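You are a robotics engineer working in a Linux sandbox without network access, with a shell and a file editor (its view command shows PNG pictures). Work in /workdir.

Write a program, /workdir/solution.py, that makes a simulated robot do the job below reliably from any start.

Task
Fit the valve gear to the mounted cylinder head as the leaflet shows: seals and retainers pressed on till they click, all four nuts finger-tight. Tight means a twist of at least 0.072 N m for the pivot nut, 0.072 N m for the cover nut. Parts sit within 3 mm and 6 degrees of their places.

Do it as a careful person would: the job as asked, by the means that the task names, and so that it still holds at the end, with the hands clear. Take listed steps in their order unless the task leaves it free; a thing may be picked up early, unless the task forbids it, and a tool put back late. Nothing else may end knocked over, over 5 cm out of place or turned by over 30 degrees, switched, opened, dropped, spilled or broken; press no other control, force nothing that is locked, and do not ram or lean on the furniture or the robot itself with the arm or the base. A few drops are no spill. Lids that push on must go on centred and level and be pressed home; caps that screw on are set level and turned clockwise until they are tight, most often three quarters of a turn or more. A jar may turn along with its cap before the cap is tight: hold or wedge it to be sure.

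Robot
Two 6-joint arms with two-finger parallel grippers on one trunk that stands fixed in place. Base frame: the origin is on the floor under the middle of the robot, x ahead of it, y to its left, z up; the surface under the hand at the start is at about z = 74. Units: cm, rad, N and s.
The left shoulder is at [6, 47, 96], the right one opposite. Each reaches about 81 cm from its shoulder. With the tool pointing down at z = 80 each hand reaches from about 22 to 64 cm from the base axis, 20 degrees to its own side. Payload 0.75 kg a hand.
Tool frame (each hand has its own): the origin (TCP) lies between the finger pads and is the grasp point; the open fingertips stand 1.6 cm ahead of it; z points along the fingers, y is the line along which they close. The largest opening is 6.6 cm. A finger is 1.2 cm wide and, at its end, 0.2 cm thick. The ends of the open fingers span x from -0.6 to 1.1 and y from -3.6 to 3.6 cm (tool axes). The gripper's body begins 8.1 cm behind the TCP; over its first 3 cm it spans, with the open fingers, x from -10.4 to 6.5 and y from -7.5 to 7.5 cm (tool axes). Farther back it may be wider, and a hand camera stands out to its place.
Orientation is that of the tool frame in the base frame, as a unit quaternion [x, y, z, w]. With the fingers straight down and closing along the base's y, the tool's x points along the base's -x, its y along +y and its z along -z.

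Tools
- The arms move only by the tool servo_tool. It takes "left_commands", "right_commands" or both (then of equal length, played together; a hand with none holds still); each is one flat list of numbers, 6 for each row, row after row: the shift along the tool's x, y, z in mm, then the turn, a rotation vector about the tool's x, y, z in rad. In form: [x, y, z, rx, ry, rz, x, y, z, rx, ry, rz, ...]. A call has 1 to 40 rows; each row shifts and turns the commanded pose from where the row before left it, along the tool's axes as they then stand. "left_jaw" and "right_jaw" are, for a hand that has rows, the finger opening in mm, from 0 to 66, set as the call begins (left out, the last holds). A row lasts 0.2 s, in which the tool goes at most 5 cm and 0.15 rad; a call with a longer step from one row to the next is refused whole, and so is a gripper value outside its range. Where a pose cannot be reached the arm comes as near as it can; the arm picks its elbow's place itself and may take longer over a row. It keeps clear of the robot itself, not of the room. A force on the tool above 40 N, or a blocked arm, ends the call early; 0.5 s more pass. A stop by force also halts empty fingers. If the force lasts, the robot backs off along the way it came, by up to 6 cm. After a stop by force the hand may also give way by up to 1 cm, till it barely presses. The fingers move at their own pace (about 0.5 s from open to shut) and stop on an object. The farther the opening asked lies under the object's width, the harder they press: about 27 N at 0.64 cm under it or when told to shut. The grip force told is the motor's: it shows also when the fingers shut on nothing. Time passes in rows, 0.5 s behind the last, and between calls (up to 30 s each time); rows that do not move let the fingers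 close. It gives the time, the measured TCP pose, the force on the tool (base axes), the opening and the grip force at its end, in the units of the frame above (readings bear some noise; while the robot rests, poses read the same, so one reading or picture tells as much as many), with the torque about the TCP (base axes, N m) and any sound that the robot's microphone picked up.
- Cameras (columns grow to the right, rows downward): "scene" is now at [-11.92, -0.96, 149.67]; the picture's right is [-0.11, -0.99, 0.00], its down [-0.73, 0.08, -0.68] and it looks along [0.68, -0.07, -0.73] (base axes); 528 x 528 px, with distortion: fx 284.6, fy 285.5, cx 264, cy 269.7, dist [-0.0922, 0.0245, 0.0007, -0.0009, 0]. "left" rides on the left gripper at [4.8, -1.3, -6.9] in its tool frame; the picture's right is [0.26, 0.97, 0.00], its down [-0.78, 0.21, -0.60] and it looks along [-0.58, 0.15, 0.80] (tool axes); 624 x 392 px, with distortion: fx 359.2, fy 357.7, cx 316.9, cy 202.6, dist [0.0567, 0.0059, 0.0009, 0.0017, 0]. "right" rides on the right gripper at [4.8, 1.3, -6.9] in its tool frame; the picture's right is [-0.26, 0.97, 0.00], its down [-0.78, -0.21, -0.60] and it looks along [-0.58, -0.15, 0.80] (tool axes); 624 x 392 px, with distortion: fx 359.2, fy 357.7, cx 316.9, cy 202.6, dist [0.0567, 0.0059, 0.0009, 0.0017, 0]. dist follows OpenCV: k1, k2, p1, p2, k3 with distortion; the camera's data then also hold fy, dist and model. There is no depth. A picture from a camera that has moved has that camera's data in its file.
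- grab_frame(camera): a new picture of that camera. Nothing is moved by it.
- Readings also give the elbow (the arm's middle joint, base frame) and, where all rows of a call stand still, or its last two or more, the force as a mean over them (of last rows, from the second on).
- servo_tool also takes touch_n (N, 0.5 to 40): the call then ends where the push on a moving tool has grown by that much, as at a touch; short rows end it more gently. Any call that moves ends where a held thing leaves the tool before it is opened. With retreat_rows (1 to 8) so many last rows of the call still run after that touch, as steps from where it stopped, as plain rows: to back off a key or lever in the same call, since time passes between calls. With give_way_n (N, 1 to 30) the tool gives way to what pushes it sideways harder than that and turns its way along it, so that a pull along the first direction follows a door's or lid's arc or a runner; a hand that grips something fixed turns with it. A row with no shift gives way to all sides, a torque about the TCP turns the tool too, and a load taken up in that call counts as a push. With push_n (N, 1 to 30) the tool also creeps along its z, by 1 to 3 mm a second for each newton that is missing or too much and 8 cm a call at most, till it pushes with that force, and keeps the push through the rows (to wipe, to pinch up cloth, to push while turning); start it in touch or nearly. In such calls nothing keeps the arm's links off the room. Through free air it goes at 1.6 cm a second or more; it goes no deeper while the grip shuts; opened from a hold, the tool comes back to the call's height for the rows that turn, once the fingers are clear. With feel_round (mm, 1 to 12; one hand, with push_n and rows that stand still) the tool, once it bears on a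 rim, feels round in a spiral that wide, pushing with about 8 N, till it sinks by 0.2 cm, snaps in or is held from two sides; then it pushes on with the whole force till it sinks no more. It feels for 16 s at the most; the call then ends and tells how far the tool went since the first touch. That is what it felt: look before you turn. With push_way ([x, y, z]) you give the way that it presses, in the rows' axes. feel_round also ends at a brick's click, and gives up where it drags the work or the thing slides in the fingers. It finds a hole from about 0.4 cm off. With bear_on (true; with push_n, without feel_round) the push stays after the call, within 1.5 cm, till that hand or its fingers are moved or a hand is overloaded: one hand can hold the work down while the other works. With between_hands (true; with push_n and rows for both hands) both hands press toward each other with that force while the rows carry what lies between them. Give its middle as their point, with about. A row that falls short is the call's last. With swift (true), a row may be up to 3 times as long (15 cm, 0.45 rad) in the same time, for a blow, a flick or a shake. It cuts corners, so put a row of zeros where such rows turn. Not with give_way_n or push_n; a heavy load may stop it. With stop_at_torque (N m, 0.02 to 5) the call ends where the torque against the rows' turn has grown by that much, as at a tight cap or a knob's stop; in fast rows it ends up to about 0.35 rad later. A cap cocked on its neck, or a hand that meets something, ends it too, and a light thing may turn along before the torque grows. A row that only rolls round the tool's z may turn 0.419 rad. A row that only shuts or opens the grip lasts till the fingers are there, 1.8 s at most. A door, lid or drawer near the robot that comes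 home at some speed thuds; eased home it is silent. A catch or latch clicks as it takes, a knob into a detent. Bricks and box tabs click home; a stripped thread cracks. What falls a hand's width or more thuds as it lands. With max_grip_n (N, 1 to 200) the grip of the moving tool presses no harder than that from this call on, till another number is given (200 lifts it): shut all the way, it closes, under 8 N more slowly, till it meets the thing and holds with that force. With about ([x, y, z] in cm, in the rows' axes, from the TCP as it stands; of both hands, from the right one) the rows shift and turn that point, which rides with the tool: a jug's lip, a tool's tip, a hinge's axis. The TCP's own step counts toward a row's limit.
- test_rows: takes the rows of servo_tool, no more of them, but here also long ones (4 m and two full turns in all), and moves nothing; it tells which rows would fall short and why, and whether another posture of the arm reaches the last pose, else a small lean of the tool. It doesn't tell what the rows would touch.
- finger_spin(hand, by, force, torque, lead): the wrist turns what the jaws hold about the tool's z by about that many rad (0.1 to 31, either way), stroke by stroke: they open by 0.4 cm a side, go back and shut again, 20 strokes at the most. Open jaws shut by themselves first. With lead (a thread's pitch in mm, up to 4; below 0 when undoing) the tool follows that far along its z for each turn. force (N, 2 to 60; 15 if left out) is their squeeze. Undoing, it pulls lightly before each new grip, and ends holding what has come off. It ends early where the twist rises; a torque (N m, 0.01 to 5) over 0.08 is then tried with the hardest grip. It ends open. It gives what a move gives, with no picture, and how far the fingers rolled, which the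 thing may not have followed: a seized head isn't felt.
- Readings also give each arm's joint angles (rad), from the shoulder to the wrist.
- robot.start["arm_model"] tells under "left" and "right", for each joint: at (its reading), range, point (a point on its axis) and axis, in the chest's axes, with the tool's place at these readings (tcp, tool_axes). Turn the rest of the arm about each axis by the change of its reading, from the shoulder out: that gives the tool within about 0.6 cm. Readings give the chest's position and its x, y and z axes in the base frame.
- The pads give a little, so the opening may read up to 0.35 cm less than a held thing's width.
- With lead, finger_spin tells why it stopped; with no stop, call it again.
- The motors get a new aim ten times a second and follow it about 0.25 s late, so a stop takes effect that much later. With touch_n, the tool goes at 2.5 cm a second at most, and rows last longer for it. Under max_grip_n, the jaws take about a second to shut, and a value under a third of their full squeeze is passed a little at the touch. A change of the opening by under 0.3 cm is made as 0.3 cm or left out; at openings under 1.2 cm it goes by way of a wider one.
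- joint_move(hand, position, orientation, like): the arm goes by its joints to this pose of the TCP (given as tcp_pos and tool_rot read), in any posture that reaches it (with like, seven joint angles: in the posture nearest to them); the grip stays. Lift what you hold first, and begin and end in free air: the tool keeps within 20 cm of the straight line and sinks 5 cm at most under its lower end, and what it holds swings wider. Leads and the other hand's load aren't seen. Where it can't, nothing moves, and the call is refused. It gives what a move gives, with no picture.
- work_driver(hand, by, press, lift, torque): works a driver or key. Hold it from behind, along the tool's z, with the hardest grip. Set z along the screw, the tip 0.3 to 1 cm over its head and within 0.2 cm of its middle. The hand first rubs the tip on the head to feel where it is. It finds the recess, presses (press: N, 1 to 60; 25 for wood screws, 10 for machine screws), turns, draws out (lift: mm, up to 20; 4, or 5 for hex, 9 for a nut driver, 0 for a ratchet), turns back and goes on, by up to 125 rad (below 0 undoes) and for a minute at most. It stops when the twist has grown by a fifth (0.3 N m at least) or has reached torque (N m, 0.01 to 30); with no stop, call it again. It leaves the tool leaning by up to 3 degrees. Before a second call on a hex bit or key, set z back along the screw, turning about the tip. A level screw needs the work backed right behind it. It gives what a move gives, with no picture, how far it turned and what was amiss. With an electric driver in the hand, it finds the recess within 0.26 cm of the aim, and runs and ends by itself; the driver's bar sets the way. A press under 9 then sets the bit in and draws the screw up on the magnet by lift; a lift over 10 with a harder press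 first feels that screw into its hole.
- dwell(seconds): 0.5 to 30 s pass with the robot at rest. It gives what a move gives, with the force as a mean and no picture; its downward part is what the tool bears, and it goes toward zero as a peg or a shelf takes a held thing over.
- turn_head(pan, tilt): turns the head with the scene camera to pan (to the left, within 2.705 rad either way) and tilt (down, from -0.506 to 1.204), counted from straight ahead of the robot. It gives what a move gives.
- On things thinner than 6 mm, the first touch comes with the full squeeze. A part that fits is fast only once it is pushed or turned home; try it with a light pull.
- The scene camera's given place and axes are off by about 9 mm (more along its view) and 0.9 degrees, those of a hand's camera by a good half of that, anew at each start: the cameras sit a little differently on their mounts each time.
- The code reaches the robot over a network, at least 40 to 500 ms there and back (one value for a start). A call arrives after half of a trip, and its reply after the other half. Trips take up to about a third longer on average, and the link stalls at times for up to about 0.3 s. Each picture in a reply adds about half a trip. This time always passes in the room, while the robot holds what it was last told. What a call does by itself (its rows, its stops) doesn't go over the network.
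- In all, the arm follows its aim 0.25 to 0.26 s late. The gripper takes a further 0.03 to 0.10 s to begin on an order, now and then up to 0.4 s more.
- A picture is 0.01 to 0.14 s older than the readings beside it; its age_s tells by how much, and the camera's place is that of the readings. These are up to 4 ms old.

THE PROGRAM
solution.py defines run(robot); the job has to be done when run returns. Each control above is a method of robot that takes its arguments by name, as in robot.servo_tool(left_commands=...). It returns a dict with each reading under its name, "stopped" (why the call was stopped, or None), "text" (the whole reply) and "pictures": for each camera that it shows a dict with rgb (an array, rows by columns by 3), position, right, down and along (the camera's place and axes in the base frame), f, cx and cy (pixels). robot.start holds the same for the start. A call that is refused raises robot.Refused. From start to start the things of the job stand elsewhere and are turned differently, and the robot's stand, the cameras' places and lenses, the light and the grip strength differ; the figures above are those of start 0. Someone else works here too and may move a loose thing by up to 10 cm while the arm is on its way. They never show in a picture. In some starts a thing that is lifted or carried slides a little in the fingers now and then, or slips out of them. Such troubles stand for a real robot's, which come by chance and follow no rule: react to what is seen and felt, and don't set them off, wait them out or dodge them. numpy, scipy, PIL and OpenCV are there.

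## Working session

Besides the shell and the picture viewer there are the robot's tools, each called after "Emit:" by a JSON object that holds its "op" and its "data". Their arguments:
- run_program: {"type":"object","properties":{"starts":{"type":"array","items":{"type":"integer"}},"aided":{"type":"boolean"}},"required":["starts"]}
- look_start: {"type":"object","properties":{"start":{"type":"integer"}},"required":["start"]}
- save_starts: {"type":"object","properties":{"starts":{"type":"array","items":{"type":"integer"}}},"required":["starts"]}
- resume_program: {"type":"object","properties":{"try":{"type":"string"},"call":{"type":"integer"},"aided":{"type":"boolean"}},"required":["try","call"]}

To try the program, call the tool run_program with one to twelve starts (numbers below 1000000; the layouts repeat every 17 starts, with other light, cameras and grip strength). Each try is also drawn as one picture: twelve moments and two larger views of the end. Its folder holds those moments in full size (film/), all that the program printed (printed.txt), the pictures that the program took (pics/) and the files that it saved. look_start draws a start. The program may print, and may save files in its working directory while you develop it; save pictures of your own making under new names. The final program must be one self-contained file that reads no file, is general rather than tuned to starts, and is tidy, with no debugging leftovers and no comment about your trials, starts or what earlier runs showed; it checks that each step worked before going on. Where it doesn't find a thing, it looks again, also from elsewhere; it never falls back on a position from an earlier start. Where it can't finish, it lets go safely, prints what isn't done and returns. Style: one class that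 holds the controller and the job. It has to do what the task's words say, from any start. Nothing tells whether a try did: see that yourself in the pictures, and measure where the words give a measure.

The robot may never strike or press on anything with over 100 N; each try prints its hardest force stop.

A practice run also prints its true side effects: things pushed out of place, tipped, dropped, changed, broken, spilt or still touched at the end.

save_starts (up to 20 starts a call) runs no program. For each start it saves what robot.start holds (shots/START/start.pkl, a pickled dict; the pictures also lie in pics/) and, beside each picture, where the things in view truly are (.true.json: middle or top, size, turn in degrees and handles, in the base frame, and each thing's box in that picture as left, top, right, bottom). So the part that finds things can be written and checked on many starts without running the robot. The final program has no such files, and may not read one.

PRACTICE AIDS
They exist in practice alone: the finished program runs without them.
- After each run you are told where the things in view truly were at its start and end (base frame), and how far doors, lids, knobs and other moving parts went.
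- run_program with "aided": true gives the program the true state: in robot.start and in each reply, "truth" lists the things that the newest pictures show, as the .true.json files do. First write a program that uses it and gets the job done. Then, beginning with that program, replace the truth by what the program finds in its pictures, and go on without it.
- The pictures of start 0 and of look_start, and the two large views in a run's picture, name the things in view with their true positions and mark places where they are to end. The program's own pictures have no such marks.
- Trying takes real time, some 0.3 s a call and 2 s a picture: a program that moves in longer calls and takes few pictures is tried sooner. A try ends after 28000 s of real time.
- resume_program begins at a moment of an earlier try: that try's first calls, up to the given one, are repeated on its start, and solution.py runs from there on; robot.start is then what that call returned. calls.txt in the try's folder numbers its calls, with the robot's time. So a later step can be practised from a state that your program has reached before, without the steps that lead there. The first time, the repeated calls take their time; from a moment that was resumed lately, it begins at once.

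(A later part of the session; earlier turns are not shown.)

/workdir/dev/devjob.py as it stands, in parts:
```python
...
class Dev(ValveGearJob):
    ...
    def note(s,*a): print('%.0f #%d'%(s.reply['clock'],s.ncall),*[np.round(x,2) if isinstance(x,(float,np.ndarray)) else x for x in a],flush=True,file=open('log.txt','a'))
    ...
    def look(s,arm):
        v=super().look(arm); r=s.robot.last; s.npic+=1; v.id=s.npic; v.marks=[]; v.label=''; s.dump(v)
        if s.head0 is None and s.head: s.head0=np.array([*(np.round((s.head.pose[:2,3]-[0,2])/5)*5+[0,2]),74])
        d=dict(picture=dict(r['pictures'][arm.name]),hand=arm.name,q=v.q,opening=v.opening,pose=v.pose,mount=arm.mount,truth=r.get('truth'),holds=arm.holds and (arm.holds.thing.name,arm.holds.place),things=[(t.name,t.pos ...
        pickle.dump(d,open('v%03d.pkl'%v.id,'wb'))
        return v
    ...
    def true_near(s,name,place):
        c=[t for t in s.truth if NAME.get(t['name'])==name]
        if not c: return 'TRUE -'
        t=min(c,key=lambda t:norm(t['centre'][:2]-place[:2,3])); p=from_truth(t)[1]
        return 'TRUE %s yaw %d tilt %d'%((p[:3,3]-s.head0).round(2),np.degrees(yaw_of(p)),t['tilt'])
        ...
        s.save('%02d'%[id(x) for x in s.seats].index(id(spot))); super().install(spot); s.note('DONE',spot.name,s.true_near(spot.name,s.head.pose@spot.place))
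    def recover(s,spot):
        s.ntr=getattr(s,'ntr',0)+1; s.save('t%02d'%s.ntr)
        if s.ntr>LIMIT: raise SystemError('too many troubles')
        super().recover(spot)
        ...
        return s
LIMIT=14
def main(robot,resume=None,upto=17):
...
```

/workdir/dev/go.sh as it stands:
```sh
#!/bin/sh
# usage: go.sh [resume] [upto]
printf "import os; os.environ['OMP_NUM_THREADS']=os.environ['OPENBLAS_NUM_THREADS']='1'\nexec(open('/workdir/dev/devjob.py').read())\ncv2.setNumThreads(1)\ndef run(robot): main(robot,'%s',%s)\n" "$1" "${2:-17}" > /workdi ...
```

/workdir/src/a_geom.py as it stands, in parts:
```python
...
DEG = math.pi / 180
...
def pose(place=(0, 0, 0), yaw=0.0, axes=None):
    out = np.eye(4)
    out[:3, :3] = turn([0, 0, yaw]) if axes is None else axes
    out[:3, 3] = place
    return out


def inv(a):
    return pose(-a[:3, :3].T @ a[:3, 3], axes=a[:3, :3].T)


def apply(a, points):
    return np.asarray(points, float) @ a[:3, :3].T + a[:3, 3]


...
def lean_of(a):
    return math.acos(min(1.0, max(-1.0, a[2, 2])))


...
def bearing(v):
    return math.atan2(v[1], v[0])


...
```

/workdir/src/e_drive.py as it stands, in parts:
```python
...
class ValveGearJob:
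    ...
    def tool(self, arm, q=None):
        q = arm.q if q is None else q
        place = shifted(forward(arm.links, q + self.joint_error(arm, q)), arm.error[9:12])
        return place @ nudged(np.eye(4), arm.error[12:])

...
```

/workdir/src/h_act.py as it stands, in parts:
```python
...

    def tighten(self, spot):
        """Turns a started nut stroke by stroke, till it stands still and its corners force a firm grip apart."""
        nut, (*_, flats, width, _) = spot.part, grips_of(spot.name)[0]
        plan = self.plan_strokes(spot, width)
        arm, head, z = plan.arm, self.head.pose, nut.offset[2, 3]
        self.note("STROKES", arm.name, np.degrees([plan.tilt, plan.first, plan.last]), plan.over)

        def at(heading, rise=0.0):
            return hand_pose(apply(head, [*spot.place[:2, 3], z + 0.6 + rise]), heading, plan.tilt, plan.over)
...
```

```bash
cd /workdir/runs && grep -E "TROUBLE|PLAN|INSPECT|DONE|STROKES|stroke|gripped" 019_start23/log.txt | cut -c1-200
```

```text
231 #69 PLAN seal [46.29  8.69] left t10 B c0.6 at[0. 0.] h80>140 
249 #78 gripped seal 1.17 27.7
283 #105 INSPECT v35 seal score 0.82 sure 0.87 len 34 seat 0.87 other 0.51 [-2.26  2.2   8.84] yaw 110 tilt 2 True TRUE [-2.2  2.2  9. ] yaw -10 tilt 0
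307 #122 INSPECT v37 seal score 0.78 sure 0.83 len 33 seat 0.83 other 0.47 [-2.34  2.24  8.94] yaw 110 tilt 2 True TRUE [-2.2  2.2  9. ] yaw -10 tilt 0
307 #122 DONE seal TRUE [-2.2  2.2  9. ] yaw -10 tilt 0
307 #122 PLAN seal [44.94  3.02] left t15 B c0.5 at[0. 0.] h-30>140 
325 #135 gripped seal 1.17 27.7
436 #204 TROUBLE the seal does not go on
451 #213 PLAN seal [39.46  8.65] left t10 B c0.5 at[0. 0.] h120>150 
464 #225 gripped seal 1.17 27.5
499 #255 INSPECT v65 seal score 0.84 sure 0.89 len 34 seat 0.89 other 0.59 [-2.28 -2.18  8.87] yaw 120 tilt 2 True TRUE [-2.2 -2.2  9. ] yaw 8 tilt 0
524 #274 INSPECT v67 seal score 0.86 sure 0.91 len 29 seat 0.91 other 0.55 [-2.28 -2.19  8.87] yaw 120 tilt 2 True TRUE [-2.2 -2.2  9. ] yaw 8 tilt 0
524 #274 DONE seal TRUE [-2.2 -2.2  9. ] yaw 8 tilt 0
524 #274 PLAN spring [30.35 37.14] left t15 B c0.5 at[0. 0.] h150>-10 
534 #281 gripped spring 2.21 27.5
563 #301 INSPECT v73 spring score 0.73 sure 0.78 len 58 seat 0.78 other 0.60 [-2.25  2.21  8.17] yaw -40 tilt 2 True TRUE [-2.2  2.2  8.4] yaw -144 tilt 0
563 #301 DONE spring TRUE [-2.2  2.2  8.4] yaw -144 tilt 0
563 #301 PLAN spring [52.55 32.83] left t20 B c0.6 at[0. 0.] h-140>-50 
576 #308 gripped spring 2.19 28.1
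602 #324 INSPECT v79 spring score 0.67 sure 0.72 len 80 seat 0.72 other 0.58 [-2.19 -2.11  8.34] yaw -80 tilt 1 True TRUE [-2.2 -2.2  8.4] yaw -147 tilt 0
602 #324 DONE spring TRUE [-2.2 -2.2  8.4] yaw -147 tilt 0
602 #324 PLAN retainer [40.69 23.4 ] left t20 B c0.7 at[0. 0.] h20>150 
619 #332 gripped retainer 0.0 21.3
620 #333 TROUBLE the fingers missed the retainer
624 #335 PLAN retainer [40.73 23.21] left t30 B c1.0 at[0. 0.] h30>60 
637 #345 gripped retainer 2.24 28.1
662 #366 DONE retainer TRUE [-2.2  2.2 11.1] yaw 51 tilt 0
662 #366 PLAN retainer [35.44 13.2 ] left t15 B c0.4 at[0. 0.] h120>140 
673 #375 gripped retainer 2.24 27.8
700 #396 DONE retainer TRUE [-2.2 -2.2 11.1] yaw 80 tilt 0
700 #396 PLAN plate [37.11 -9.42] left t20 B c2.0 at[1.6 0. ] h-88>-90 
716 #408 gripped plate 2.3 27.9
752 #432 INSPECT v98 plate score 0.81 sure 0.86 len 105 seat 0.86 other 0.49 [ 0.35 -0.01  9.39] yaw -0 tilt 0 True TRUE [0.49 0.   9.4 ] yaw 0 tilt 0
752 #432 DONE plate TRUE [0.49 0.   9.4 ] yaw 0 tilt 0
752 #432 PLAN rod [40.43 46.29] left t10 B c0.5 at[0. 0.] h171>-160 
764 #440 gripped rod 0.48 28.0
804 #468 INSPECT v105 rod score 0.69 sure 0.74 len 29 seat 0.74 other 0.58 [2.81 2.19 1.5 ] yaw 170 tilt 0 True TRUE [3.  2.3 1.6] yaw 31 tilt 0
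804 #468 DONE rod TRUE [3.  2.3 1.6] yaw 31 tilt 0
804 #468 PLAN rod [40.16 42.03] left t10 B c0.5 at[0. 0.] h160>10 
814 #475 gripped rod 0.46 28.0
862 #505 INSPECT v112 rod score 0.90 sure 0.95 len 21 seat 0.95 other 0.72 [ 2.81 -2.2   1.49] yaw -20 tilt 1 True TRUE [ 2.8 -2.1  1.6] yaw -154 tilt 0
862 #505 DONE rod TRUE [ 2.8 -2.1  1.6] yaw -154 tilt 0
862 #505 PLAN rocker [31.08 27.09] left t15 B c0.6 at[0. 0.] h119>180 
876 #515 gripped rocker 1.56 27.9
898 #532 INSPECT v118 rocker score 0.76 sure 0.81 len 108 seat 0.81 other 0.49 [ 0.45  2.18 12.13] yaw 2 tilt 2 True TRUE [ 0.5  2.2 12.1] yaw 0 tilt 0
898 #532 DONE rocker TRUE [ 0.5  2.2 12.1] yaw 0 tilt 0
898 #532 PLAN rocker [ 47.05 -10.39] left t35 B c1.9 at[0. 0.] h-48>0 
918 #544 gripped rocker 1.56 27.7
942 #561 INSPECT v124 rocker score 0.73 sure 0.78 len 110 seat 0.78 other 0.40 [ 0.45 -2.17 12.09] yaw -1 tilt 0 True TRUE [ 0.5 -2.2 12.1] yaw 0 tilt 0
942 #561 DONE rocker TRUE [ 0.5 -2.2 12.1] yaw 0 tilt 0
942 #561 PLAN pivot nut [53.33 41.42] left t0 B c0.5 at[0. 0.] h-92>-80 
958 #570 gripped pivot nut 1.31 28.4
979 #581 TROUBLE the pivot nut has left the fingers
986 #586 INSPECT v129 pivot nut score 0.93 sure 0.93 len 53 seat 0.56 other 0.93 [ 0.42  2.21 13.65] yaw -169 tilt 0 False TRUE [ 0.5  2.2 13.8] yaw -109 tilt 0
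986 #586 STROKES left [  0.    92.77 -27.23] 0
1000 #592    stroke 0 [1.34 1.34] 13.65 [ 0.81 -0.14  0.64]
1081 #625    stroke 6 [1.34 1.34] 13.42 [ 0.68 -0.29  0.44]
1166 #660    stroke 12 [1.34 1.34] 13.17 [ 0.86 -0.49  0.47]
1253 #700    stroke 18 [1.45 1.45] 13.05 [-5.99  2.93 -0.5 ]
1270 #710    stroke 19 [1.41 1.34 1.45 1.5  1.46] 13.05 [ 1.15 -0.49  0.59]
1274 #713 INSPECT v131 pivot nut score 0.87 sure 0.40 len 42 seat 0.40 other 0.20 [ 0.37  2.2  12.97] yaw -135 tilt 1 True TRUE [ 0.5  2.2 13. ] yaw -75 tilt 0
1277 #715 INSPECT v132 pivot nut score 0.81 sure 0.86 len 41 seat 0.86 other 0.47 [ 0.39  2.18 12.96] yaw -135 tilt 0 True TRUE [ 0.5  2.2 13. ] yaw -75 tilt 0
1277 #715 DONE pivot nut TRUE [ 0.5  2.2 13. ] yaw -75 tilt 0
1277 #715 PLAN pivot nut [31.5  33.12] left t5 B c0.6 at[0. 0.] h114>140 
1291 #724 gripped pivot nut 1.33 27.8
1318 #740 INSPECT v138 pivot nut score 0.87 sure 0.87 len 52 seat 0.49 other 0.87 [ 0.4  -2.21 13.65] yaw 50 tilt 0 False TRUE [ 0.5 -2.2 13.8] yaw -130 tilt 0
1318 #740 STROKES left [   0.     -1.55 -121.55] 0
1331 #746    stroke 0 [1.34 1.34] 13.65 [ 6.33 -3.47 -2.16]
1408 #778    stroke 6 [1.34 1.34] 13.42 [ 4.92 -2.92 -2.39]
1494 #820    stroke 12 [1.34 1.34] 13.17 [ 9.15 -5.9  -2.44]
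1581 #862    stroke 18 [1.53 1.34] 13.05 [ 5.9  -2.71 -3.12]
1598 #872    stroke 19 [1.34 1.43 1.5  1.5  0.  ] 13.05 [-2.61  1.73 -0.64]
1598 #872 TROUBLE the fingers came off the pivot nut
1604 #877 INSPECT v140 pivot nut score 0.84 sure 0.89 len 40 seat 0.89 other 0.45 [ 0.42 -2.19 12.93] yaw 83 tilt 1 True TRUE [ 0.5 -2.2 13. ] yaw -97 tilt 0
1604 #877 STROKES left [   0.     -1.55 -121.55] 0
1622 #884    stroke 0 [1.51 1.38] 12.93 [ 8.1  -4.27 -1.81]
1636 #892    stroke 1 [1.34 1.36 1.46 1.5  1.39] 13.05 [ 5.49 -2.73 -2.42]
1640 #895 INSPECT v142 pivot nut score 0.75 sure 0.80 len 42 seat 0.80 other 0.38 [ 0.39 -2.19 12.95] yaw 79 tilt 0 True TRUE [ 0.5 -2.2 13. ] yaw -102 tilt 0
1640 #895 DONE pivot nut TRUE [ 0.5 -2.2 13. ] yaw -102 tilt 0
1640 #895 PLAN gasket [57.75  0.63] left t25 A c3.9 at[-4.7  2.3] h-92>-90 
1648 #897 TROUBLE the gasket lies otherwise than it seemed from afar
1652 #899 PLAN gasket [57.73  0.62] left t35 B c4.5 at[ 3.4 -4.6] h12>15 
1668 #910 gripped gasket 0.65 21.6
1699 #930 INSPECT v149 gasket score 0.77 sure 0.82 len 272 seat 0.82 other 0.42 [-0.02  0.05  9.32] yaw 180 tilt 0 True TRUE [0.1 0.  9.4] yaw 0 tilt 0
1699 #930 DONE gasket TRUE [0.1 0.  9.4] yaw 0 tilt 0
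1699 #930 PLAN cover [56.48 52.32] left t0 A c0.1 at[0. 0.] h13>0 
1713 #940 gripped cover 2.14 27.8
1744 #963 INSPECT v155 cover score 0.74 sure 0.79 len 354 seat 0.79 other 0.38 [-0.06 -0.08  9.56] yaw -0 tilt 0 True TRUE [0.1 0.  9.6] yaw 0 tilt 0
1744 #963 DONE cover TRUE [0.1 0.  9.6] yaw 0 tilt 0
1744 #963 PLAN cover nut [59.14 38.06] left t0 B c0.6 at[0. 0.] h-75>-80 
1759 #972 gripped cover nut 0.0 21.3
1760 #973 TROUBLE the fingers missed the cover nut
1764 #975 PLAN cover nut [59.21 37.89] left t0 A c0.6 at[0. 0.] h107>100 
1774 #983 gripped cover nut 1.21 27.9
1796 #995 TROUBLE the cover nut has left the fingers
1803 #1000 INSPECT v162 cover nut score 0.81 sure 0.81 len 71 seat 0.57 other 0.81 [ 0.05  5.75 15.7 ] yaw 11 tilt 0 False TRUE [ 0.1  5.7 15.8] yaw -49 tilt 0
1803 #1000 STROKES left [  0.    96.29 -23.71] 0
1819 #1007    stroke 0 [1.24 1.24] 15.7 [-1.53  0.45 -0.61]
1902 #1041    stroke 6 [1.24 1.24] 15.45 [-0.93  0.38 -0.44]
1986 #1080    stroke 12 [1.26 1.24] 15.2 [-1.98  1.14 -0.75]
2057 #1114 TROUBLE the fingers came off the cover nut
2064 #1119 INSPECT v164 cover nut score 0.86 sure 0.91 len 65 seat 0.91 other 0.54 [-0.02  5.71 15.06] yaw 30 tilt 1 True TRUE [ 0.1  5.7 15.1] yaw 29 tilt 0
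2064 #1119 STROKES left [  0.    96.29 -23.71] 0
2079 #1125    stroke 0 [1.36 1.34] 15.06 [-0.81  0.26 -0.53]
2094 #1133    stroke 1 [1.34 1.38 1.33 1.22 1.33] 15.1 [-1.16  0.05 -0.07]
2098 #1136 INSPECT v166 cover nut score 0.82 sure 0.87 len 62 seat 0.87 other 0.51 [ 0.01  5.72 15.02] yaw 80 tilt 1 True TRUE [ 0.1  5.7 15.1] yaw 20 tilt 0
2098 #1136 DONE cover nut TRUE [ 0.1  5.7 15.1] yaw 20 tilt 0
2098 #1136 PLAN cover nut [61.71 30.8 ] left t0 B c0.6 at[0. 0.] h-101>-90 
2116 #1148 gripped cover nut 1.21 28.3
2146 #1167 INSPECT v172 cover nut score 0.79 sure 0.79 len 71 seat 0.59 other 0.79 [ 0.02 -5.69 15.66] yaw -180 tilt 1 False TRUE [ 0.1 -5.7 15.8] yaw 59 tilt 0
2146 #1167 STROKES left [  0.    85.04 -34.96] 0
2159 #1173    stroke 0 [1.26 1.26] 15.66 [0.02 0.15 0.7 ]
2235 #1201    stroke 6 [1.26 1.26] 15.43 [-4.21  3.46 -0.39]
2315 #1234    stroke 12 [1.26 1.26] 15.18 [0.59 0.06 1.09]
2386 #1268    stroke 17 [1.24 1.36] 15.1 [-0.13  0.36  0.68]
2402 #1278    stroke 18 [1.34 1.38 1.33 1.24 1.33] 15.1 [-2.45  1.55  0.95]
2406 #1281 INSPECT v174 cover nut score 0.81 sure 0.86 len 64 seat 0.86 other 0.42 [ 0.03 -5.72 15.02] yaw -170 tilt 2 True TRUE [ 0.1 -5.7 15.1] yaw 130 tilt 0
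2406 #1281 DONE cover nut TRUE [ 0.1 -5.7 15.1] yaw 130 tilt 0
```

```bash
cd /workdir/runs && grep -B12 "came off" 019_start29/log.txt | grep -vE "^.{0,12} +v[0-9]+" | cut -c1-220 | head -120
```

```text
1383 #704     on mm [-0.4  0.4] z 13.57 deg [ 0.2 -0.1 -0.1] F [ 3. -5.  9.] w 1.3
1386 #705     turned mm [-0.4  0.4] z 13.56 deg [  0.1  -0.2 -60.2] F [-9. 10. -3.] w 1.3
1389 #707     pulled mm [-0.1  0.2] z 13.7 deg [ -0.6  -0.2 -60. ] F [ -7.   8. -10.] w 1.3 TRUE [ 0.5 -2.2 13.8] yaw -110 tilt 0
1396 #712 INSPECT v127 pivot nut score 0.91 sure 0.91 len 52 seat 0.56 other 0.91 [ 0.39 -2.22 13.66] yaw -109 tilt 1 False TRUE [ 0.5 -2.2 13.8] yaw -110 tilt 0
1396 #712 STROKES left [  30.     10.35 -109.65] 0
1413 #719    stroke 0 [1.35 1.35] 13.66 [-1.77  0.66  0.46]
1506 #758    stroke 6 [1.35 1.35] 13.42 [-9.03  7.45 -1.33]
1601 #800    stroke 12 [1.35 1.35] 13.17 [-7.16  5.61 -0.91]
1666 #828 TROUBLE the fingers came off the pivot nut
--
1934 #968     on mm [0.2 0.6] z 15.79 deg [-0.2  0.2  0. ] F [ 4. -5. -1.] w 1.22
1938 #969     turned mm [ 0.5 -0.1] z 15.74 deg [ -0.1   0.1 -59.9] F [-10.   8.  -1.] w 1.22
1940 #971     pulled mm [0.2 0.3] z 15.75 deg [ -0.1  -1.5 -59.9] F [ -2.   1. -18.] w 1.22 TRUE [ 0.1  5.7 15.8] yaw -119 tilt 0
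1949 #976 INSPECT v154 cover nut score 0.77 sure 0.77 len 72 seat 0.59 other 0.77 [ 0.06  5.73 15.72] yaw 120 tilt 1 False TRUE [ 0.1  5.7 15.8] yaw -119 tilt 0
1949 #976 STROKES left [   0.    -14.75 -134.75] 0
1963 #982    stroke 0 [1.25 1.25] 15.72 [ 7.6  -7.61 -1.87]
1983 #992   !! servo_tool ['stopped in row 5 (left hand): the held thing left the tool; the commanded pose is now the measured one']
1991 #994 TROUBLE the fingers came off the cover nut
1991 #994 CHECKPOINT t04 call 994
1998 #999 INSPECT v156 cover nut score 0.82 sure 0.82 len 71 seat 0.60 other 0.82 [ 0.01  5.7  15.66] yaw 137 tilt 1 False TRUE [ 0.1  5.7 15.7] yaw 14 tilt 0
1998 #999 STROKES left [   0.    -14.76 -134.76] 0
2018 #1008    stroke 0 [0. 0.] 15.66 [ 7.53 -8.17  0.16]
2018 #1008 TROUBLE the fingers came off the cover nut
2018 #1008 CHECKPOINT t05 call 1008
2024 #1012 INSPECT v158 cover nut score 0.80 sure 0.80 len 71 seat 0.60 other 0.80 [-0.    5.61 15.58] yaw 136 tilt 1 False TRUE [ 0.1  5.7 15.7] yaw 16 tilt 0
2024 #1012 STROKES left [   0.    -14.76 -134.76] 0
2042 #1021    stroke 0 [1.25 1.25] 15.58 [ 1.39 -1.53 -3.33]
2102 #1048 TROUBLE the fingers came off the cover nut
2102 #1048 CHECKPOINT t06 call 1048
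2109 #1052 INSPECT v160 cover nut score 0.80 sure 0.80 len 73 seat 0.61 other 0.80 [ 0.01  5.66 15.47] yaw 131 tilt 1 False TRUE [ 0.1  5.7 15.6] yaw -111 tilt 0
2109 #1052 STROKES left [   0.    -14.76 -134.76] 0
2124 #1058    stroke 0 [1.25 1.25] 15.47 [ 6.68 -7.35 -1.29]
2204 #1087    stroke 6 [0. 0.] 15.23 [ 3.97 -4.08 -0.88]
2204 #1087 TROUBLE the fingers came off the cover nut
2204 #1087 CHECKPOINT t07 call 1087
2210 #1091 INSPECT v162 cover nut score 0.80 sure 0.85 len 70 seat 0.85 other 0.52 [ 0.    5.63 15.2 ] yaw 127 tilt 1 True TRUE [ 0.1  5.7 15.3] yaw -114 tilt 0
2210 #1091 STROKES left [   0.    -14.76 -134.76] 0
2226 #1098    stroke 0 [1.25 1.25] 15.2 [-0.69  1.02 -4.3 ]
2293 #1122    stroke 5 [1.25 1.38] 15.1 [ 5.23 -6.01 -1.12]
2302 #1127   !! servo_tool ['stopped in row 2 (left hand): the held thing left the tool; the commanded pose is now the measured one']
2308 #1129    stroke 6 [1.35 1.25 1.3  0.   0.  ] 15.1 [ 4.37 -4.83 -0.31]
2308 #1129 TROUBLE the fingers came off the cover nut
2308 #1129 CHECKPOINT t08 call 1129
2316 #1134 INSPECT v164 cover nut score 0.81 sure 0.86 len 73 seat 0.86 other 0.45 [-0.04  5.69 15.04] yaw 118 tilt 1 True TRUE [ 0.1  5.7 15.1] yaw -64 tilt 0
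2316 #1134 STROKES left [   0.    -14.76 -134.76] 0
2324 #1139   !! servo_tool ['stopped in row 11 (left hand): the held thing left the tool; the commanded pose is now the measured one']
2332 #1141    stroke 0 [0. 0.] 15.04 [ 7.42 -7.71  0.35]
2332 #1141 TROUBLE the fingers came off the cover nut
2332 #1141 CHECKPOINT t09 call 1141
2339 #1146 INSPECT v166 cover nut score 0.80 sure 0.85 len 72 seat 0.85 other 0.45 [ 0.01  5.72 15.04] yaw 174 tilt 1 True TRUE [ 0.1  5.7 15.1] yaw -64 tilt 0
2339 #1146 STROKES left [   0.    -14.76 -134.76] 0
2354 #1152    stroke 0 [1.4  1.38] 15.04 [ 10.1  -10.57   0.61]
2358 #1154   !! servo_tool ['stopped in row 7 (left hand): the held thing left the tool; the commanded pose is now the measured one']
2369 #1159    stroke 1 [0. 0. 0. 0. 0.] 15.1 [ 8.17 -8.79  0.57]
2369 #1159 TROUBLE the fingers came off the cover nut
2369 #1159 CHECKPOINT t10 call 1159
2376 #1164 INSPECT v168 cover nut score 0.80 sure 0.85 len 72 seat 0.85 other 0.46 [-0.04  5.68 15.04] yaw 179 tilt 1 True TRUE [ 0.1  5.7 15.1] yaw -64 tilt 0
2376 #1164 STROKES left [   0.    -14.76 -134.76] 0
2388 #1169   !! servo_tool ['stopped in row 12 (left hand): the held thing left the tool; the commanded pose is now the measured one']
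2394 #1170    stroke 0 [1.38 0.  ] 15.04 [ 0.94 -0.77  0.64]
2394 #1170 TROUBLE the fingers came off the cover nut
2394 #1170 CHECKPOINT t11 call 1170
2401 #1175 INSPECT v170 cover nut score 0.80 sure 0.85 len 72 seat 0.85 other 0.45 [-0.    5.68 15.02] yaw 177 tilt 1 True TRUE [ 0.1  5.7 15.1] yaw -64 tilt 0
2401 #1175 STROKES left [   0.    -14.76 -134.76] 0
2414 #1182   !! servo_tool ['stopped in row 15 (left hand): the held thing left the tool; the commanded pose is now the measured one']
2419 #1183    stroke 0 [1.38 0.  ] 15.02 [-1.89  2.26 -0.81]
2419 #1183 TROUBLE the fingers came off the cover nut
--
2505 #1227     on mm [-0.4  0.5] z 15.69 deg [ 0.5 -0.   0.2] F [-1. -1. 10.] w 1.2
2508 #1228     turned mm [0.1 0.8] z 15.68 deg [  0.4   0.1 -59.9] F [-10.  12.  -2.] w 1.2
2510 #1230     pulled mm [ 0.1 -0.3] z 15.71 deg [ -0.6  -0.7 -60.2] F [  6.  -9. -10.] w 1.2 TRUE [ 0.1  5.7 15.1] yaw -65 tilt 0
2518 #1235 INSPECT v180 cover nut score 0.82 sure 0.82 len 72 seat 0.56 other 0.82 [ 0.06 -5.81 15.7 ] yaw -111 tilt 1 False TRUE [ 0.1  5.7 15.1] yaw -65 tilt 0
2518 #1235 STROKES right [ 15.   108.01 -11.99] 0
2540 #1245    stroke 0 [0. 0.] 15.7 [1.18 1.22 1.23]
2540 #1245 TROUBLE the fingers came off the cover nut
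2540 #1245 CHECKPOINT t13 call 1245
2546 #1249 INSPECT v182 cover nut score 0.81 sure 0.81 len 73 seat 0.64 other 0.81 [ 0.15 -5.67 15.78] yaw -107 tilt 1 False TRUE [ 0.1 -5.7 15.8] yaw 71 tilt 0
2546 #1249 STROKES right [ 15.   108.01 -11.99] 0
2565 #1256    stroke 0 [1.25 1.25] 15.78 [-4.05 -5.35 -1.65]
2582 #1263   !! servo_tool ['stopped in row 3 (right hand): the held thing left the tool; the commanded pose is now the measured one']
2590 #1265 TROUBLE the fingers came off the cover nut
```

```bash
cd /workdir/runs && ls 019_start29 | grep -v "^v" | head -40; sed -n 985,1010p 019_start29/calls.txt | cut -c1-260
```

```text
calls.txt
ck_00.pkl
ck_01.pkl
ck_02.pkl
ck_03.pkl
ck_04.pkl
ck_05.pkl
ck_06.pkl
ck_07.pkl
ck_08.pkl
ck_09.pkl
ck_10.pkl
ck_11.pkl
ck_12.pkl
ck_13.pkl
ck_14.pkl
ck_15.pkl
ck_16.pkl
ck_t01.pkl
ck_t02.pkl
ck_t03.pkl
ck_t04.pkl
ck_t05.pkl
ck_t06.pkl
ck_t07.pkl
ck_t08.pkl
ck_t09.pkl
ck_t10.pkl
ck_t11.pkl
ck_t12.pkl
ck_t13.pkl
ck_t14.pkl
film
film.png
log.txt
pics
printed.txt
solution.py
985 1971.1 s servo_tool
986 1974.6 s servo_tool
987 1975.9 s servo_tool
988 1980.0 s servo_tool
989 1980.9 s servo_tool
990 1981.9 s servo_tool
991 1982.8 s servo_tool
992 1985.2 s servo_tool
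993 1989.3 s servo_tool
994 1990.6 s servo_tool
995 1992.3 s dwell
996 1994.6 s servo_tool
997 1995.7 s joint_move
998 1997.8 s servo_tool
999 1998.0 s grab_frame
1000 2003.3 s servo_tool
1001 2003.5 s grab_frame
1002 2005.9 s servo_tool
1003 2006.9 s servo_tool
1004 2007.8 s servo_tool
1005 2008.6 s servo_tool
1006 2012.5 s servo_tool
1007 2016.3 s servo_tool
1008 2017.6 s servo_tool
1009 2019.3 s dwell
1010 2021.4 s servo_tool
```

```bash
cd /workdir && cat dev/common.py dev/mont.py; python3 - <<'E'
import re
s=open('/workdir/dev/devjob.py').read()
if 'def tighten' not in s:
    s=s.replace("    def recover(s,spot):","""    def tighten(s,spot):
        s.watch=spot; s.nw=0
        try: super().tighten(spot)
        finally: s.watch=None
    def send(s,arm,aims,opening=None,**o):
        r=super().send(arm,aims,opening,**o)
        if WATCH and getattr(s,'watch',None):
            s.nw+=1; T=inv(s.head.pose)@s.tool(arm); tip=apply(T,[0,0,1.6])
            s.note('      w','rows',len(aims),'tip',(tip-[*s.watch.place[:2,3],0]).round(2),'lean',round(180-lean_of(T)/DEG,1),'yaw',round(bearing(T[:3,0])/DEG),'F',arm.force.round(0),'w',arm.opening,arm.squeeze,s.true_near(s.watch.name,s.head.pose@s.watch.place))
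            if s.nw<WATCH: s.look(arm); s.note('       pic',s.npic)
        return r
    def recover(s,spot):""").replace("LIMIT=14","LIMIT=14; WATCH=0")
    open('/workdir/dev/devjob.py','w').write(s)
E
dev/go.sh 019_start29/ck_t04.pkl 16; sed -i 's/^def run/LIMIT=3; WATCH=12\ndef run/' solution.py; cat solution.py
```

```text
import sys,glob,pickle,json
import numpy as np
np.set_printoptions(precision=2,suppress=True,linewidth=200)
def load(g,files):
    for f in files: exec(compile(open('/workdir/src/'+f).read(),'/workdir/src/'+f,'exec'),g)
def shots_of(run): return pickle.load(open(glob.glob(f'/workdir/runs/{run}*')[0]+'/log.pkl','rb'))
def tile(ims,cols,out):
    import cv2
    H=max(i.shape[0] for i in ims);W=max(i.shape[1] for i in ims)
    ims=[cv2.copyMakeBorder(i,0,H-i.shape[0],0,W-i.shape[1],0) for i in ims]
    while len(ims)%cols: ims.append(ims[0]*0)
    cv2.imwrite(out,np.vstack([np.hstack(ims[i:i+cols]) for i in range(0,len(ims),cols)]))
def draw(view,pix,sc=2,box=None,label='',gamma=1):
    import cv2
    if box is None: box=(0,0,*view.size)
    x0,y0,x1,y1=[int(v) for v in box]; x0=max(x0,0);y0=max(y0,0)
    im=((view.rgb[y0:y1,x0:x1,::-1]/255)**gamma*255).astype(np.uint8); im=cv2.resize(im,None,fx=sc,fy=sc,interpolation=cv2.INTER_CUBIC)
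    cols=[(0,0,255),(0,200,0),(255,0,0),(255,0,255),(0,200,255)]
    for k,P in enumerate(pix):
        for u,v in P:
            a,b=int(round((u-x0+.5)*sc-.5)),int(round((v-y0+.5)*sc-.5))
            if 0<=a<im.shape[1]-1 and 0<=b<im.shape[0]-1: im[b:b+(2 if sc>2.5 else 1),a:a+(2 if sc>2.5 else 1)]=cols[k%5]
    cv2.putText(im,label,(4,14),0,.45,(0,255,255),1)
    return im
import sys,cv2,numpy as np,os
# usage: mont.py out cols scale rot files...
out,cols,sc,rot=sys.argv[1],int(sys.argv[2]),float(sys.argv[3]),int(sys.argv[4])
ims=[]
for f in sys.argv[5:]:
    im=cv2.imread(f)
    if rot: im=im[::-1,::-1].copy()
    im=cv2.resize(im,None,fx=sc,fy=sc,interpolation=cv2.INTER_CUBIC if sc>1 else cv2.INTER_AREA)
    cv2.putText(im,os.path.basename(f)[:-4],(5,15),0,.5,(0,255,255),1); ims.append(im)
H=max(i.shape[0] for i in ims);W=max(i.shape[1] for i in ims)
ims=[cv2.copyMakeBorder(i,0,H-i.shape[0],0,W-i.shape[1],0) for i in ims]
while len(ims)%cols: ims.append(ims[0]*0)
cv2.imwrite(out,np.vstack([np.hstack(ims[i:i+cols]) for i in range(0,len(ims),cols)]))
import os; os.environ['OMP_NUM_THREADS']=os.environ['OPENBLAS_NUM_THREADS']='1'
exec(open('/workdir/dev/devjob.py').read())
cv2.setNumThreads(1)
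LIMIT=3; WATCH=12
def run(robot): main(robot,'019_start29/ck_t04.pkl',16)
```

Emit:
{"op": "resume_program", "data": {"try": "019_start29", "call": 994, "aided": true}}

```text
start 29: the program ran to its end; ended at 2247 s after 130 calls; force stops 0; side effects: none; picture: runs/020_start29/film.png
truly, at the start (base frame, cm): valve spring middle [44.8, 32.6, 75.5], turned 176.0 degrees; push rod middle [35.5, 26.0, 79.8], turned -90.0 degrees; rocker arm middle [27.3, -19.2, 74.5], turned -78.0 degrees; valve spring middle [33.4, -5.1, 75.5], turned 73.0 degrees; push rod middle [35.5, 22.0, 79.8], turned -90.0 degrees; rocker arm middle [32.6, 9.6, 74.5], turned 161.0 degrees; guide plate middle [39.5, -31.6, 74.8], turned 19.0 degrees; cork gasket middle [48.1, -18.8, 74.9], turned -94.0 degrees; rocker cover middle [53.1, 17.1, 77.5], turned 85.0 degrees; stem seal middle [43.4, 26.2, 74.4], turned 132.0 degrees; stem seal middle [34.1, -20.9, 74.4], turned 147.0 degrees; spring retainer middle [27.0, -11.9, 74.4], turned 138.0 degrees; spring retainer middle [33.9, 1.8, 74.4], turned -38.0 degrees; pivot nut middle [25.5, 27.3, 74.6], turned -61.0 degrees; cover nut middle [43.8, 19.5, 74.5], turned 121.0 degrees; cover nut middle [35.6, 16.9, 74.5], turned -124.0 degrees
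truly, at the end (base frame, cm): cork gasket middle [45.1, 2.1, 83.5], turned -90.0 degrees; rocker cover middle [45.1, 2.0, 87.1], turned -90.0 degrees; cover nut middle [45.1, 7.7, 89.7], turned -134.0 degrees; valve gear leaflet middle [74.0, 6.0, 87.3], turned -95.0 degrees; orange banded socket middle [26.3, -50.5, 75.5], turned -90.0 degrees; pink banded socket middle [31.7, -53.3, 75.5], turned -90.0 degrees; green banded socket middle [26.3, -56.1, 75.5], turned -90.0 degrees; yellow banded socket middle [31.7, -58.9, 75.5], turned -90.0 degrees; black banded socket middle [26.3, -61.7, 75.5], turned -90.0 degrees; white banded socket middle [31.7, -64.5, 75.5], turned -90.0 degrees; thrust washer middle [40.5, 45.0, 74.9], turned -90.0 degrees; call-out tray middle [49.5, -62.0, 75.4], turned -90.0 degrees; bronze bush middle [33.5, 45.0, 74.6], turned -90.0 degrees
the fingers came off the cover nut; trying again
the fingers came off the cover nut; trying again
the fingers came off the cover nut; trying again
```

```bash
cd /workdir/runs/020_start29 && cut -c1-200 log.txt | grep -v "  v1" | head -90
```

```text
1991 #994 CHECKPOINT t01 call 994
1995 #996 CHECKPOINT 15 call 996
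1998 #999 INSPECT v156 cover nut score 0.81 sure 0.81 len 71 seat 0.61 other 0.81 [ 0.    5.69 15.66] yaw 136 tilt 1 False TRUE [ 0.1  5.7 15.7] yaw 14 tilt 0
1998 #999 STROKES left [   0.    -14.76 -134.76] 0
2004 #1000       w rows 15 tip [ 0.15 -0.28 18.54] lean 0.9 yaw 166 F [-3.  4. -1.] w 2.57 0.1 TRUE [ 0.1  5.7 15.7] yaw 14 tilt 0
2004 #1001        pic 157
2006 #1003       w rows 7 tip [-0.03 -0.11 16.5 ] lean 0.4 yaw 166 F [ 1. -3.  2.] w 2.57 0.0 TRUE [ 0.1  5.7 15.7] yaw 14 tilt 0
2006 #1004        pic 159
2008 #1005       w rows 1 tip [-0.14  0.1  16.12] lean 0.5 yaw 166 F [-3.  3.  1.] w 2.57 0.0 TRUE [ 0.1  5.7 15.7] yaw 14 tilt 0
2008 #1006        pic 160
2009 #1007       w rows 1 tip [-0.01  0.11 16.21] lean 0.2 yaw 166 F [-0. -1. -3.] w 2.57 0.1 TRUE [ 0.1  5.7 15.7] yaw 14 tilt 0
2009 #1008        pic 161
2013 #1009       w rows 11 tip [ 0.1  -0.14 16.66] lean 0.6 yaw 141 F [-6.  7. -0.] w 0.0 9.7 TRUE [ 0.1  5.7 15.7] yaw 14 tilt 0
2013 #1010        pic 162
2017 #1011       w rows 14 tip [-0.22 -0.09 16.66] lean 0.1 yaw 44 F [  9. -12.   2.] w 0.0 10.2 TRUE [ 0.1  5.7 15.7] yaw 12 tilt 0
2017 #1012        pic 163
2019 #1013       w rows 2 tip [-0.28 -0.01 16.47] lean 0.2 yaw 44 F [ 4. -5. -1.] w 2.29 0.1 TRUE [ 0.1  5.7 15.7] yaw 12 tilt 0
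2019 #1014        pic 164
2019 #1014    stroke 0 [0. 0.] 15.66 [ 4.19 -4.58 -0.62]
2019 #1014 TROUBLE the fingers came off the cover nut
2019 #1014 CHECKPOINT t02 call 1014
2025 #1018 INSPECT v165 cover nut score 0.82 sure 0.82 len 73 seat 0.61 other 0.82 [ 0.01  5.72 15.64] yaw 133 tilt 1 False TRUE [ 0.1  5.7 15.7] yaw 12 tilt 0
2025 #1018 STROKES left [   0.    -14.76 -134.76] 0
2030 #1019       w rows 14 tip [ 0.04 -0.02 17.82] lean 0.3 yaw 162 F [-2.  2.  0.] w 2.34 0.1 TRUE [ 0.1  5.7 15.7] yaw 12 tilt 0
2030 #1020        pic 166
2033 #1022       w rows 5 tip [-0.12 -0.05 16.2 ] lean 0.1 yaw 163 F [ 11. -12.   0.] w 2.34 0.1 TRUE [ 0.1  5.7 15.7] yaw 12 tilt 0
2033 #1023        pic 168
2037 #1024       w rows 11 tip [-0.07  0.04 16.2 ] lean 0.1 yaw 138 F [-2.  4.  3.] w 1.25 16.0 TRUE [ 0.1  5.7 15.7] yaw -12 tilt 0
2037 #1025        pic 169
2042 #1026       w rows 13 tip [ 0.04  0.09 16.21] lean 0.4 yaw 45 F [ 4. -3. -4.] w 1.25 15.8 TRUE [ 0.1  5.7 15.7] yaw -105 tilt 0
2042 #1027        pic 170
2044 #1028       w rows 2 tip [-0.27  0.09 16.29] lean 0.4 yaw 45 F [ 2. -2. -4.] w 2.34 0.1 TRUE [ 0.1  5.7 15.7] yaw -105 tilt 0
2044 #1029        pic 171
2044 #1029    stroke 0 [1.25 1.25] 15.64 [ 2.07 -1.61 -3.78]
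2048 #1030       w rows 17 tip [-0.06  0.08 16.35] lean 0.2 yaw 164 F [ 4. -5. -0.] w 2.34 0.1 TRUE [ 0.1  5.7 15.7] yaw -105 tilt 0
2048 #1031        pic 172
2052 #1032       w rows 11 tip [-0.06  0.04 16.36] lean 0.1 yaw 140 F [-12.  12.   0.] w 1.25 16.2 TRUE [ 0.1  5.7 15.7] yaw -130 tilt 0
2052 #1033        pic 173
2056 #1034       w rows 14 tip [ 0.    0.02 16.21] lean 0.3 yaw 45 F [ 13. -12.   1.] w 1.25 16.3 TRUE [ 0.1  5.7 15.7] yaw 135 tilt 0
2056 #1035        pic 174
2057 #1036       w rows 2 tip [-0.13  0.09 16.23] lean 0.2 yaw 44 F [ 6. -6. -1.] w 2.34 0.1 TRUE [ 0.1  5.7 15.7] yaw 135 tilt 0
2057 #1037        pic 175
2062 #1038       w rows 17 tip [-0.01 -0.05 16.25] lean 0.4 yaw 165 F [ 6. -5. -1.] w 2.34 0.1 TRUE [ 0.1  5.7 15.7] yaw 135 tilt 0
2062 #1039        pic 176
2065 #1040       w rows 11 tip [ 0.02 -0.03 16.27] lean 0.2 yaw 140 F [-5.  8.  1.] w 1.25 16.0 TRUE [ 0.1  5.7 15.7] yaw 110 tilt 0
2065 #1041        pic 177
2069 #1042       w rows 14 tip [-0.04 -0.   16.25] lean 0.6 yaw 44 F [10. -9. -0.] w 1.25 16.2 TRUE [ 0.1  5.7 15.6] yaw 14 tilt 0
2070 #1043       w rows 2 tip [-0.23  0.21 16.24] lean 0.1 yaw 44 F [ 7. -7. -2.] w 2.34 0.0 TRUE [ 0.1  5.7 15.6] yaw 14 tilt 0
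2074 #1044       w rows 17 tip [ 0.07 -0.   16.15] lean 0.2 yaw 165 F [  9. -10.   0.] w 2.34 0.0 TRUE [ 0.1  5.7 15.6] yaw 14 tilt 0
2075 #1045       w rows 1 tip [-0.13  0.16 16.23] lean 0.3 yaw 165 F [-0. -0. -3.] w 2.34 0.0 TRUE [ 0.1  5.7 15.6] yaw 14 tilt 0
2076 #1046       w rows 1 tip [-0.11  0.02 16.08] lean 0.3 yaw 165 F [-8.  9. -1.] w 2.34 0.0 TRUE [ 0.1  5.7 15.6] yaw 14 tilt 0
2080 #1047       w rows 11 tip [ 0.04 -0.05 16.06] lean 0.3 yaw 140 F [-6.  6. -2.] w 1.25 16.2 TRUE [ 0.1  5.7 15.6] yaw -10 tilt 0
2084 #1048       w rows 14 tip [-0.04 -0.03 16.13] lean 0.2 yaw 45 F [ 13. -14.  -0.] w 1.25 15.9 TRUE [ 0.1  5.7 15.6] yaw -105 tilt 0
2085 #1049       w rows 2 tip [-0.15  0.1  16.18] lean 0.3 yaw 44 F [ 6. -7. -1.] w 2.34 0.0 TRUE [ 0.1  5.7 15.6] yaw -105 tilt 0
2089 #1050       w rows 17 tip [ 0.04  0.04 16.12] lean 0.1 yaw 164 F [  8. -10.   0.] w 2.34 0.0 TRUE [ 0.1  5.7 15.6] yaw -105 tilt 0
2092 #1051       w rows 11 tip [ 0.01 -0.01 16.14] lean 0.2 yaw 140 F [-11.  12.  -0.] w 1.25 16.0 TRUE [ 0.1  5.7 15.6] yaw -130 tilt 0
2096 #1052       w rows 14 tip [-0.03  0.   16.13] lean 0.4 yaw 44 F [ 7. -8.  0.] w 1.25 16.0 TRUE [ 0.1  5.7 15.5] yaw 135 tilt 0
2097 #1053       w rows 2 tip [-0.16  0.15 16.16] lean 0.2 yaw 44 F [ 4. -4. -3.] w 2.34 0.1 TRUE [ 0.1  5.7 15.5] yaw 135 tilt 0
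2102 #1054       w rows 17 tip [ 0.06  0.07 16.2 ] lean 0.3 yaw 165 F [  9. -10.   0.] w 2.34 0.0 TRUE [ 0.1  5.7 15.5] yaw 135 tilt 0
2102 #1055       w rows 1 tip [ 0.02  0.1  16.39] lean 0.1 yaw 165 F [-9. 10. -3.] w 2.34 0.0 TRUE [ 0.1  5.7 15.5] yaw 135 tilt 0
2103 #1056       w rows 1 tip [-0.13  0.25 15.46] lean 0.4 yaw 165 F [ 4. -5.  3.] w 2.34 0.1 TRUE [ 0.1  5.7 15.5] yaw 135 tilt 0
2104 #1057       w rows 2 tip [-0.03 -0.04 16.19] lean 0.0 yaw 164 F [-9. 10. -2.] w 2.34 0.0 TRUE [ 0.1  5.7 15.5] yaw 135 tilt 0
2108 #1058       w rows 11 tip [ 0.03 -0.02 16.22] lean 0.1 yaw 140 F [-9. 10.  0.] w 1.25 15.8 TRUE [ 0.1  5.7 15.5] yaw 110 tilt 0
2111 #1059       w rows 14 tip [-0.03 -0.02 16.21] lean 0.3 yaw 45 F [ 2. -4. -7.] w 1.25 15.5 TRUE [ 0.1  5.7 15.5] yaw 14 tilt 0
2112 #1060       w rows 2 tip [-0.1   0.03 16.24] lean 0.2 yaw 44 F [ 3. -3. -2.] w 2.34 0.0 TRUE [ 0.1  5.7 15.5] yaw 14 tilt 0
2117 #1061       w rows 17 tip [ 0.16  0.02 16.25] lean 0.2 yaw 165 F [-2.  2. -3.] w 2.34 0.0 TRUE [ 0.1  5.7 15.5] yaw 14 tilt 0
2118 #1062       w rows 1 tip [ 0.17  0.01 16.28] lean 0.2 yaw 165 F [ 4. -5. -2.] w 2.34 0.1 TRUE [ 0.1  5.7 15.5] yaw 14 tilt 0
2118 #1063       w rows 1 tip [ 0.15  0.01 16.32] lean 0.2 yaw 165 F [ 5. -5.  1.] w 2.34 0.1 TRUE [ 0.1  5.7 15.5] yaw 14 tilt 0
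2119 #1064       w rows 1 tip [ 0.14  0.   16.34] lean 0.3 yaw 165 F [ 5. -5. -0.] w 2.34 0.2 TRUE [ 0.1  5.7 15.5] yaw 14 tilt 0
2123 #1065       w rows 11 tip [ 0.06 -0.16 16.41] lean 0.4 yaw 140 F [-6.  7.  0.] w 0.0 25.7 TRUE [ 0.1  5.7 15.5] yaw 14 tilt 0
2126 #1066       w rows 14 tip [-0.01  0.01 16.42] lean 0.3 yaw 44 F [ 5. -5. -1.] w 0.0 26.2 TRUE [ 0.1  5.7 15.5] yaw 8 tilt 0
2128 #1067       w rows 2 tip [-0.05  0.04 16.46] lean 0.2 yaw 44 F [ 2. -2. -2.] w 2.29 0.2 TRUE [ 0.1  5.7 15.5] yaw 8 tilt 0
2128 #1067    stroke 6 [0. 0.] 15.39 [ 1.79 -1.6  -1.68]
2128 #1067 TROUBLE the fingers came off the cover nut
2128 #1067 CHECKPOINT t03 call 1067
2134 #1071 INSPECT v178 cover nut score 0.84 sure 0.89 len 71 seat 0.89 other 0.82 [-0.01  5.63 15.38] yaw -173 tilt 1 True TRUE [ 0.1  5.7 15.5] yaw 8 tilt 0
2134 #1071 STROKES left [   0.    -14.76 -134.76] 0
2139 #1072       w rows 11 tip [ 0.16 -0.08 17.62] lean 0.4 yaw 157 F [-9. 10. -3.] w 2.29 0.2 TRUE [ 0.1  5.7 15.5] yaw 8 tilt 0
2139 #1073        pic 179
2142 #1075       w rows 5 tip [ 0.03  0.02 15.97] lean 0.1 yaw 157 F [ 10. -10.   1.] w 2.29 0.1 TRUE [ 0.1  5.7 15.5] yaw 8 tilt 0
2142 #1076        pic 181
2146 #1077       w rows 11 tip [-0.03  0.03 16.05] lean 0.4 yaw 132 F [-3.  6.  3.] w 1.25 16.7 TRUE [ 0.1  5.7 15.5] yaw -18 tilt 0
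2146 #1078        pic 182
2149 #1079       w rows 13 tip [ 0.01  0.04 16.01] lean 0.4 yaw 45 F [ 8. -6.  0.] w 1.25 16.5 TRUE [ 0.1  5.7 15.5] yaw -105 tilt 0
2149 #1080        pic 183
2150 #1081       w rows 2 tip [-0.15 -0.02 16.05] lean 0.4 yaw 45 F [ 7. -7. -1.] w 2.34 0.1 TRUE [ 0.1  5.7 15.5] yaw -105 tilt 0
2150 #1082        pic 184
2150 #1082    stroke 0 [1.25 1.25] 15.38 [ 7.2  -6.71 -1.12]
2155 #1083       w rows 17 tip [ 0.03  0.03 16.02] lean 0.2 yaw 164 F [ 10. -11.   1.] w 2.34 0.1 TRUE [ 0.1  5.7 15.5] yaw -105 tilt 0
2155 #1084        pic 185
```

```bash
cd /workdir && grep -l finger_spin -r dev runs/*/solution.py 2>/dev/null | head; ls dev dev/old runs | head -120; grep -c finger_spin runs/*/calls.txt | grep -v ":0"
```

```text
dev:
__pycache__
a.png
an1.py
an_fric.py
an_fric2.py
an_fric3.py
an_fric4.py
b.png
ba0.pkl
ba0.py
body.py
col1.py
common.py
data.py
det1.py
det2.py
det3.py
devjob.py
err1.py
err2.py
exp1.py
exp2.py
exp3.py
exp4.py
exp5.py
exp6.py
exp7.py
exp8.py
exp_fric.py
exp_press.py
fh.py
fingfit.py
fl.py
go.sh
gripview.py
gv2.py
head0.pkl
head1.pkl
headfit.py
headfit2.py
k1.py
k2.py
kin.py
layouts.txt
lib0.py
m1.png
m2.png
mont.py
mount0.pkl
ms.py
mt1.py
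mt2.py
old
partfit.py
pfit.py
plandbg.py
plandbg2.py
plandbg3.py
plandbg4.py
plantest.py
smoke.py
st1.py

dev/old:
a_geom.py
b_view.py
devjob_018.py
src_018

runs:
002_start1
003_start0
004_start0
005_start0
006_start0
006_start2
007_start0
008_start0
009_start0
010_start0
011_start0
012_start0
013_start0
014_start0
014_start1
014_start10
014_start3
014_start5
014_start8
015_start0
016_start1
016_start12
016_start14
016_start2
016_start21
016_start26
016_start3
016_start7
017_start12
018_start12
019_start19
019_start20
019_start22
019_start23
019_start28
019_start29
019_start30
019_start34
020_start29
```

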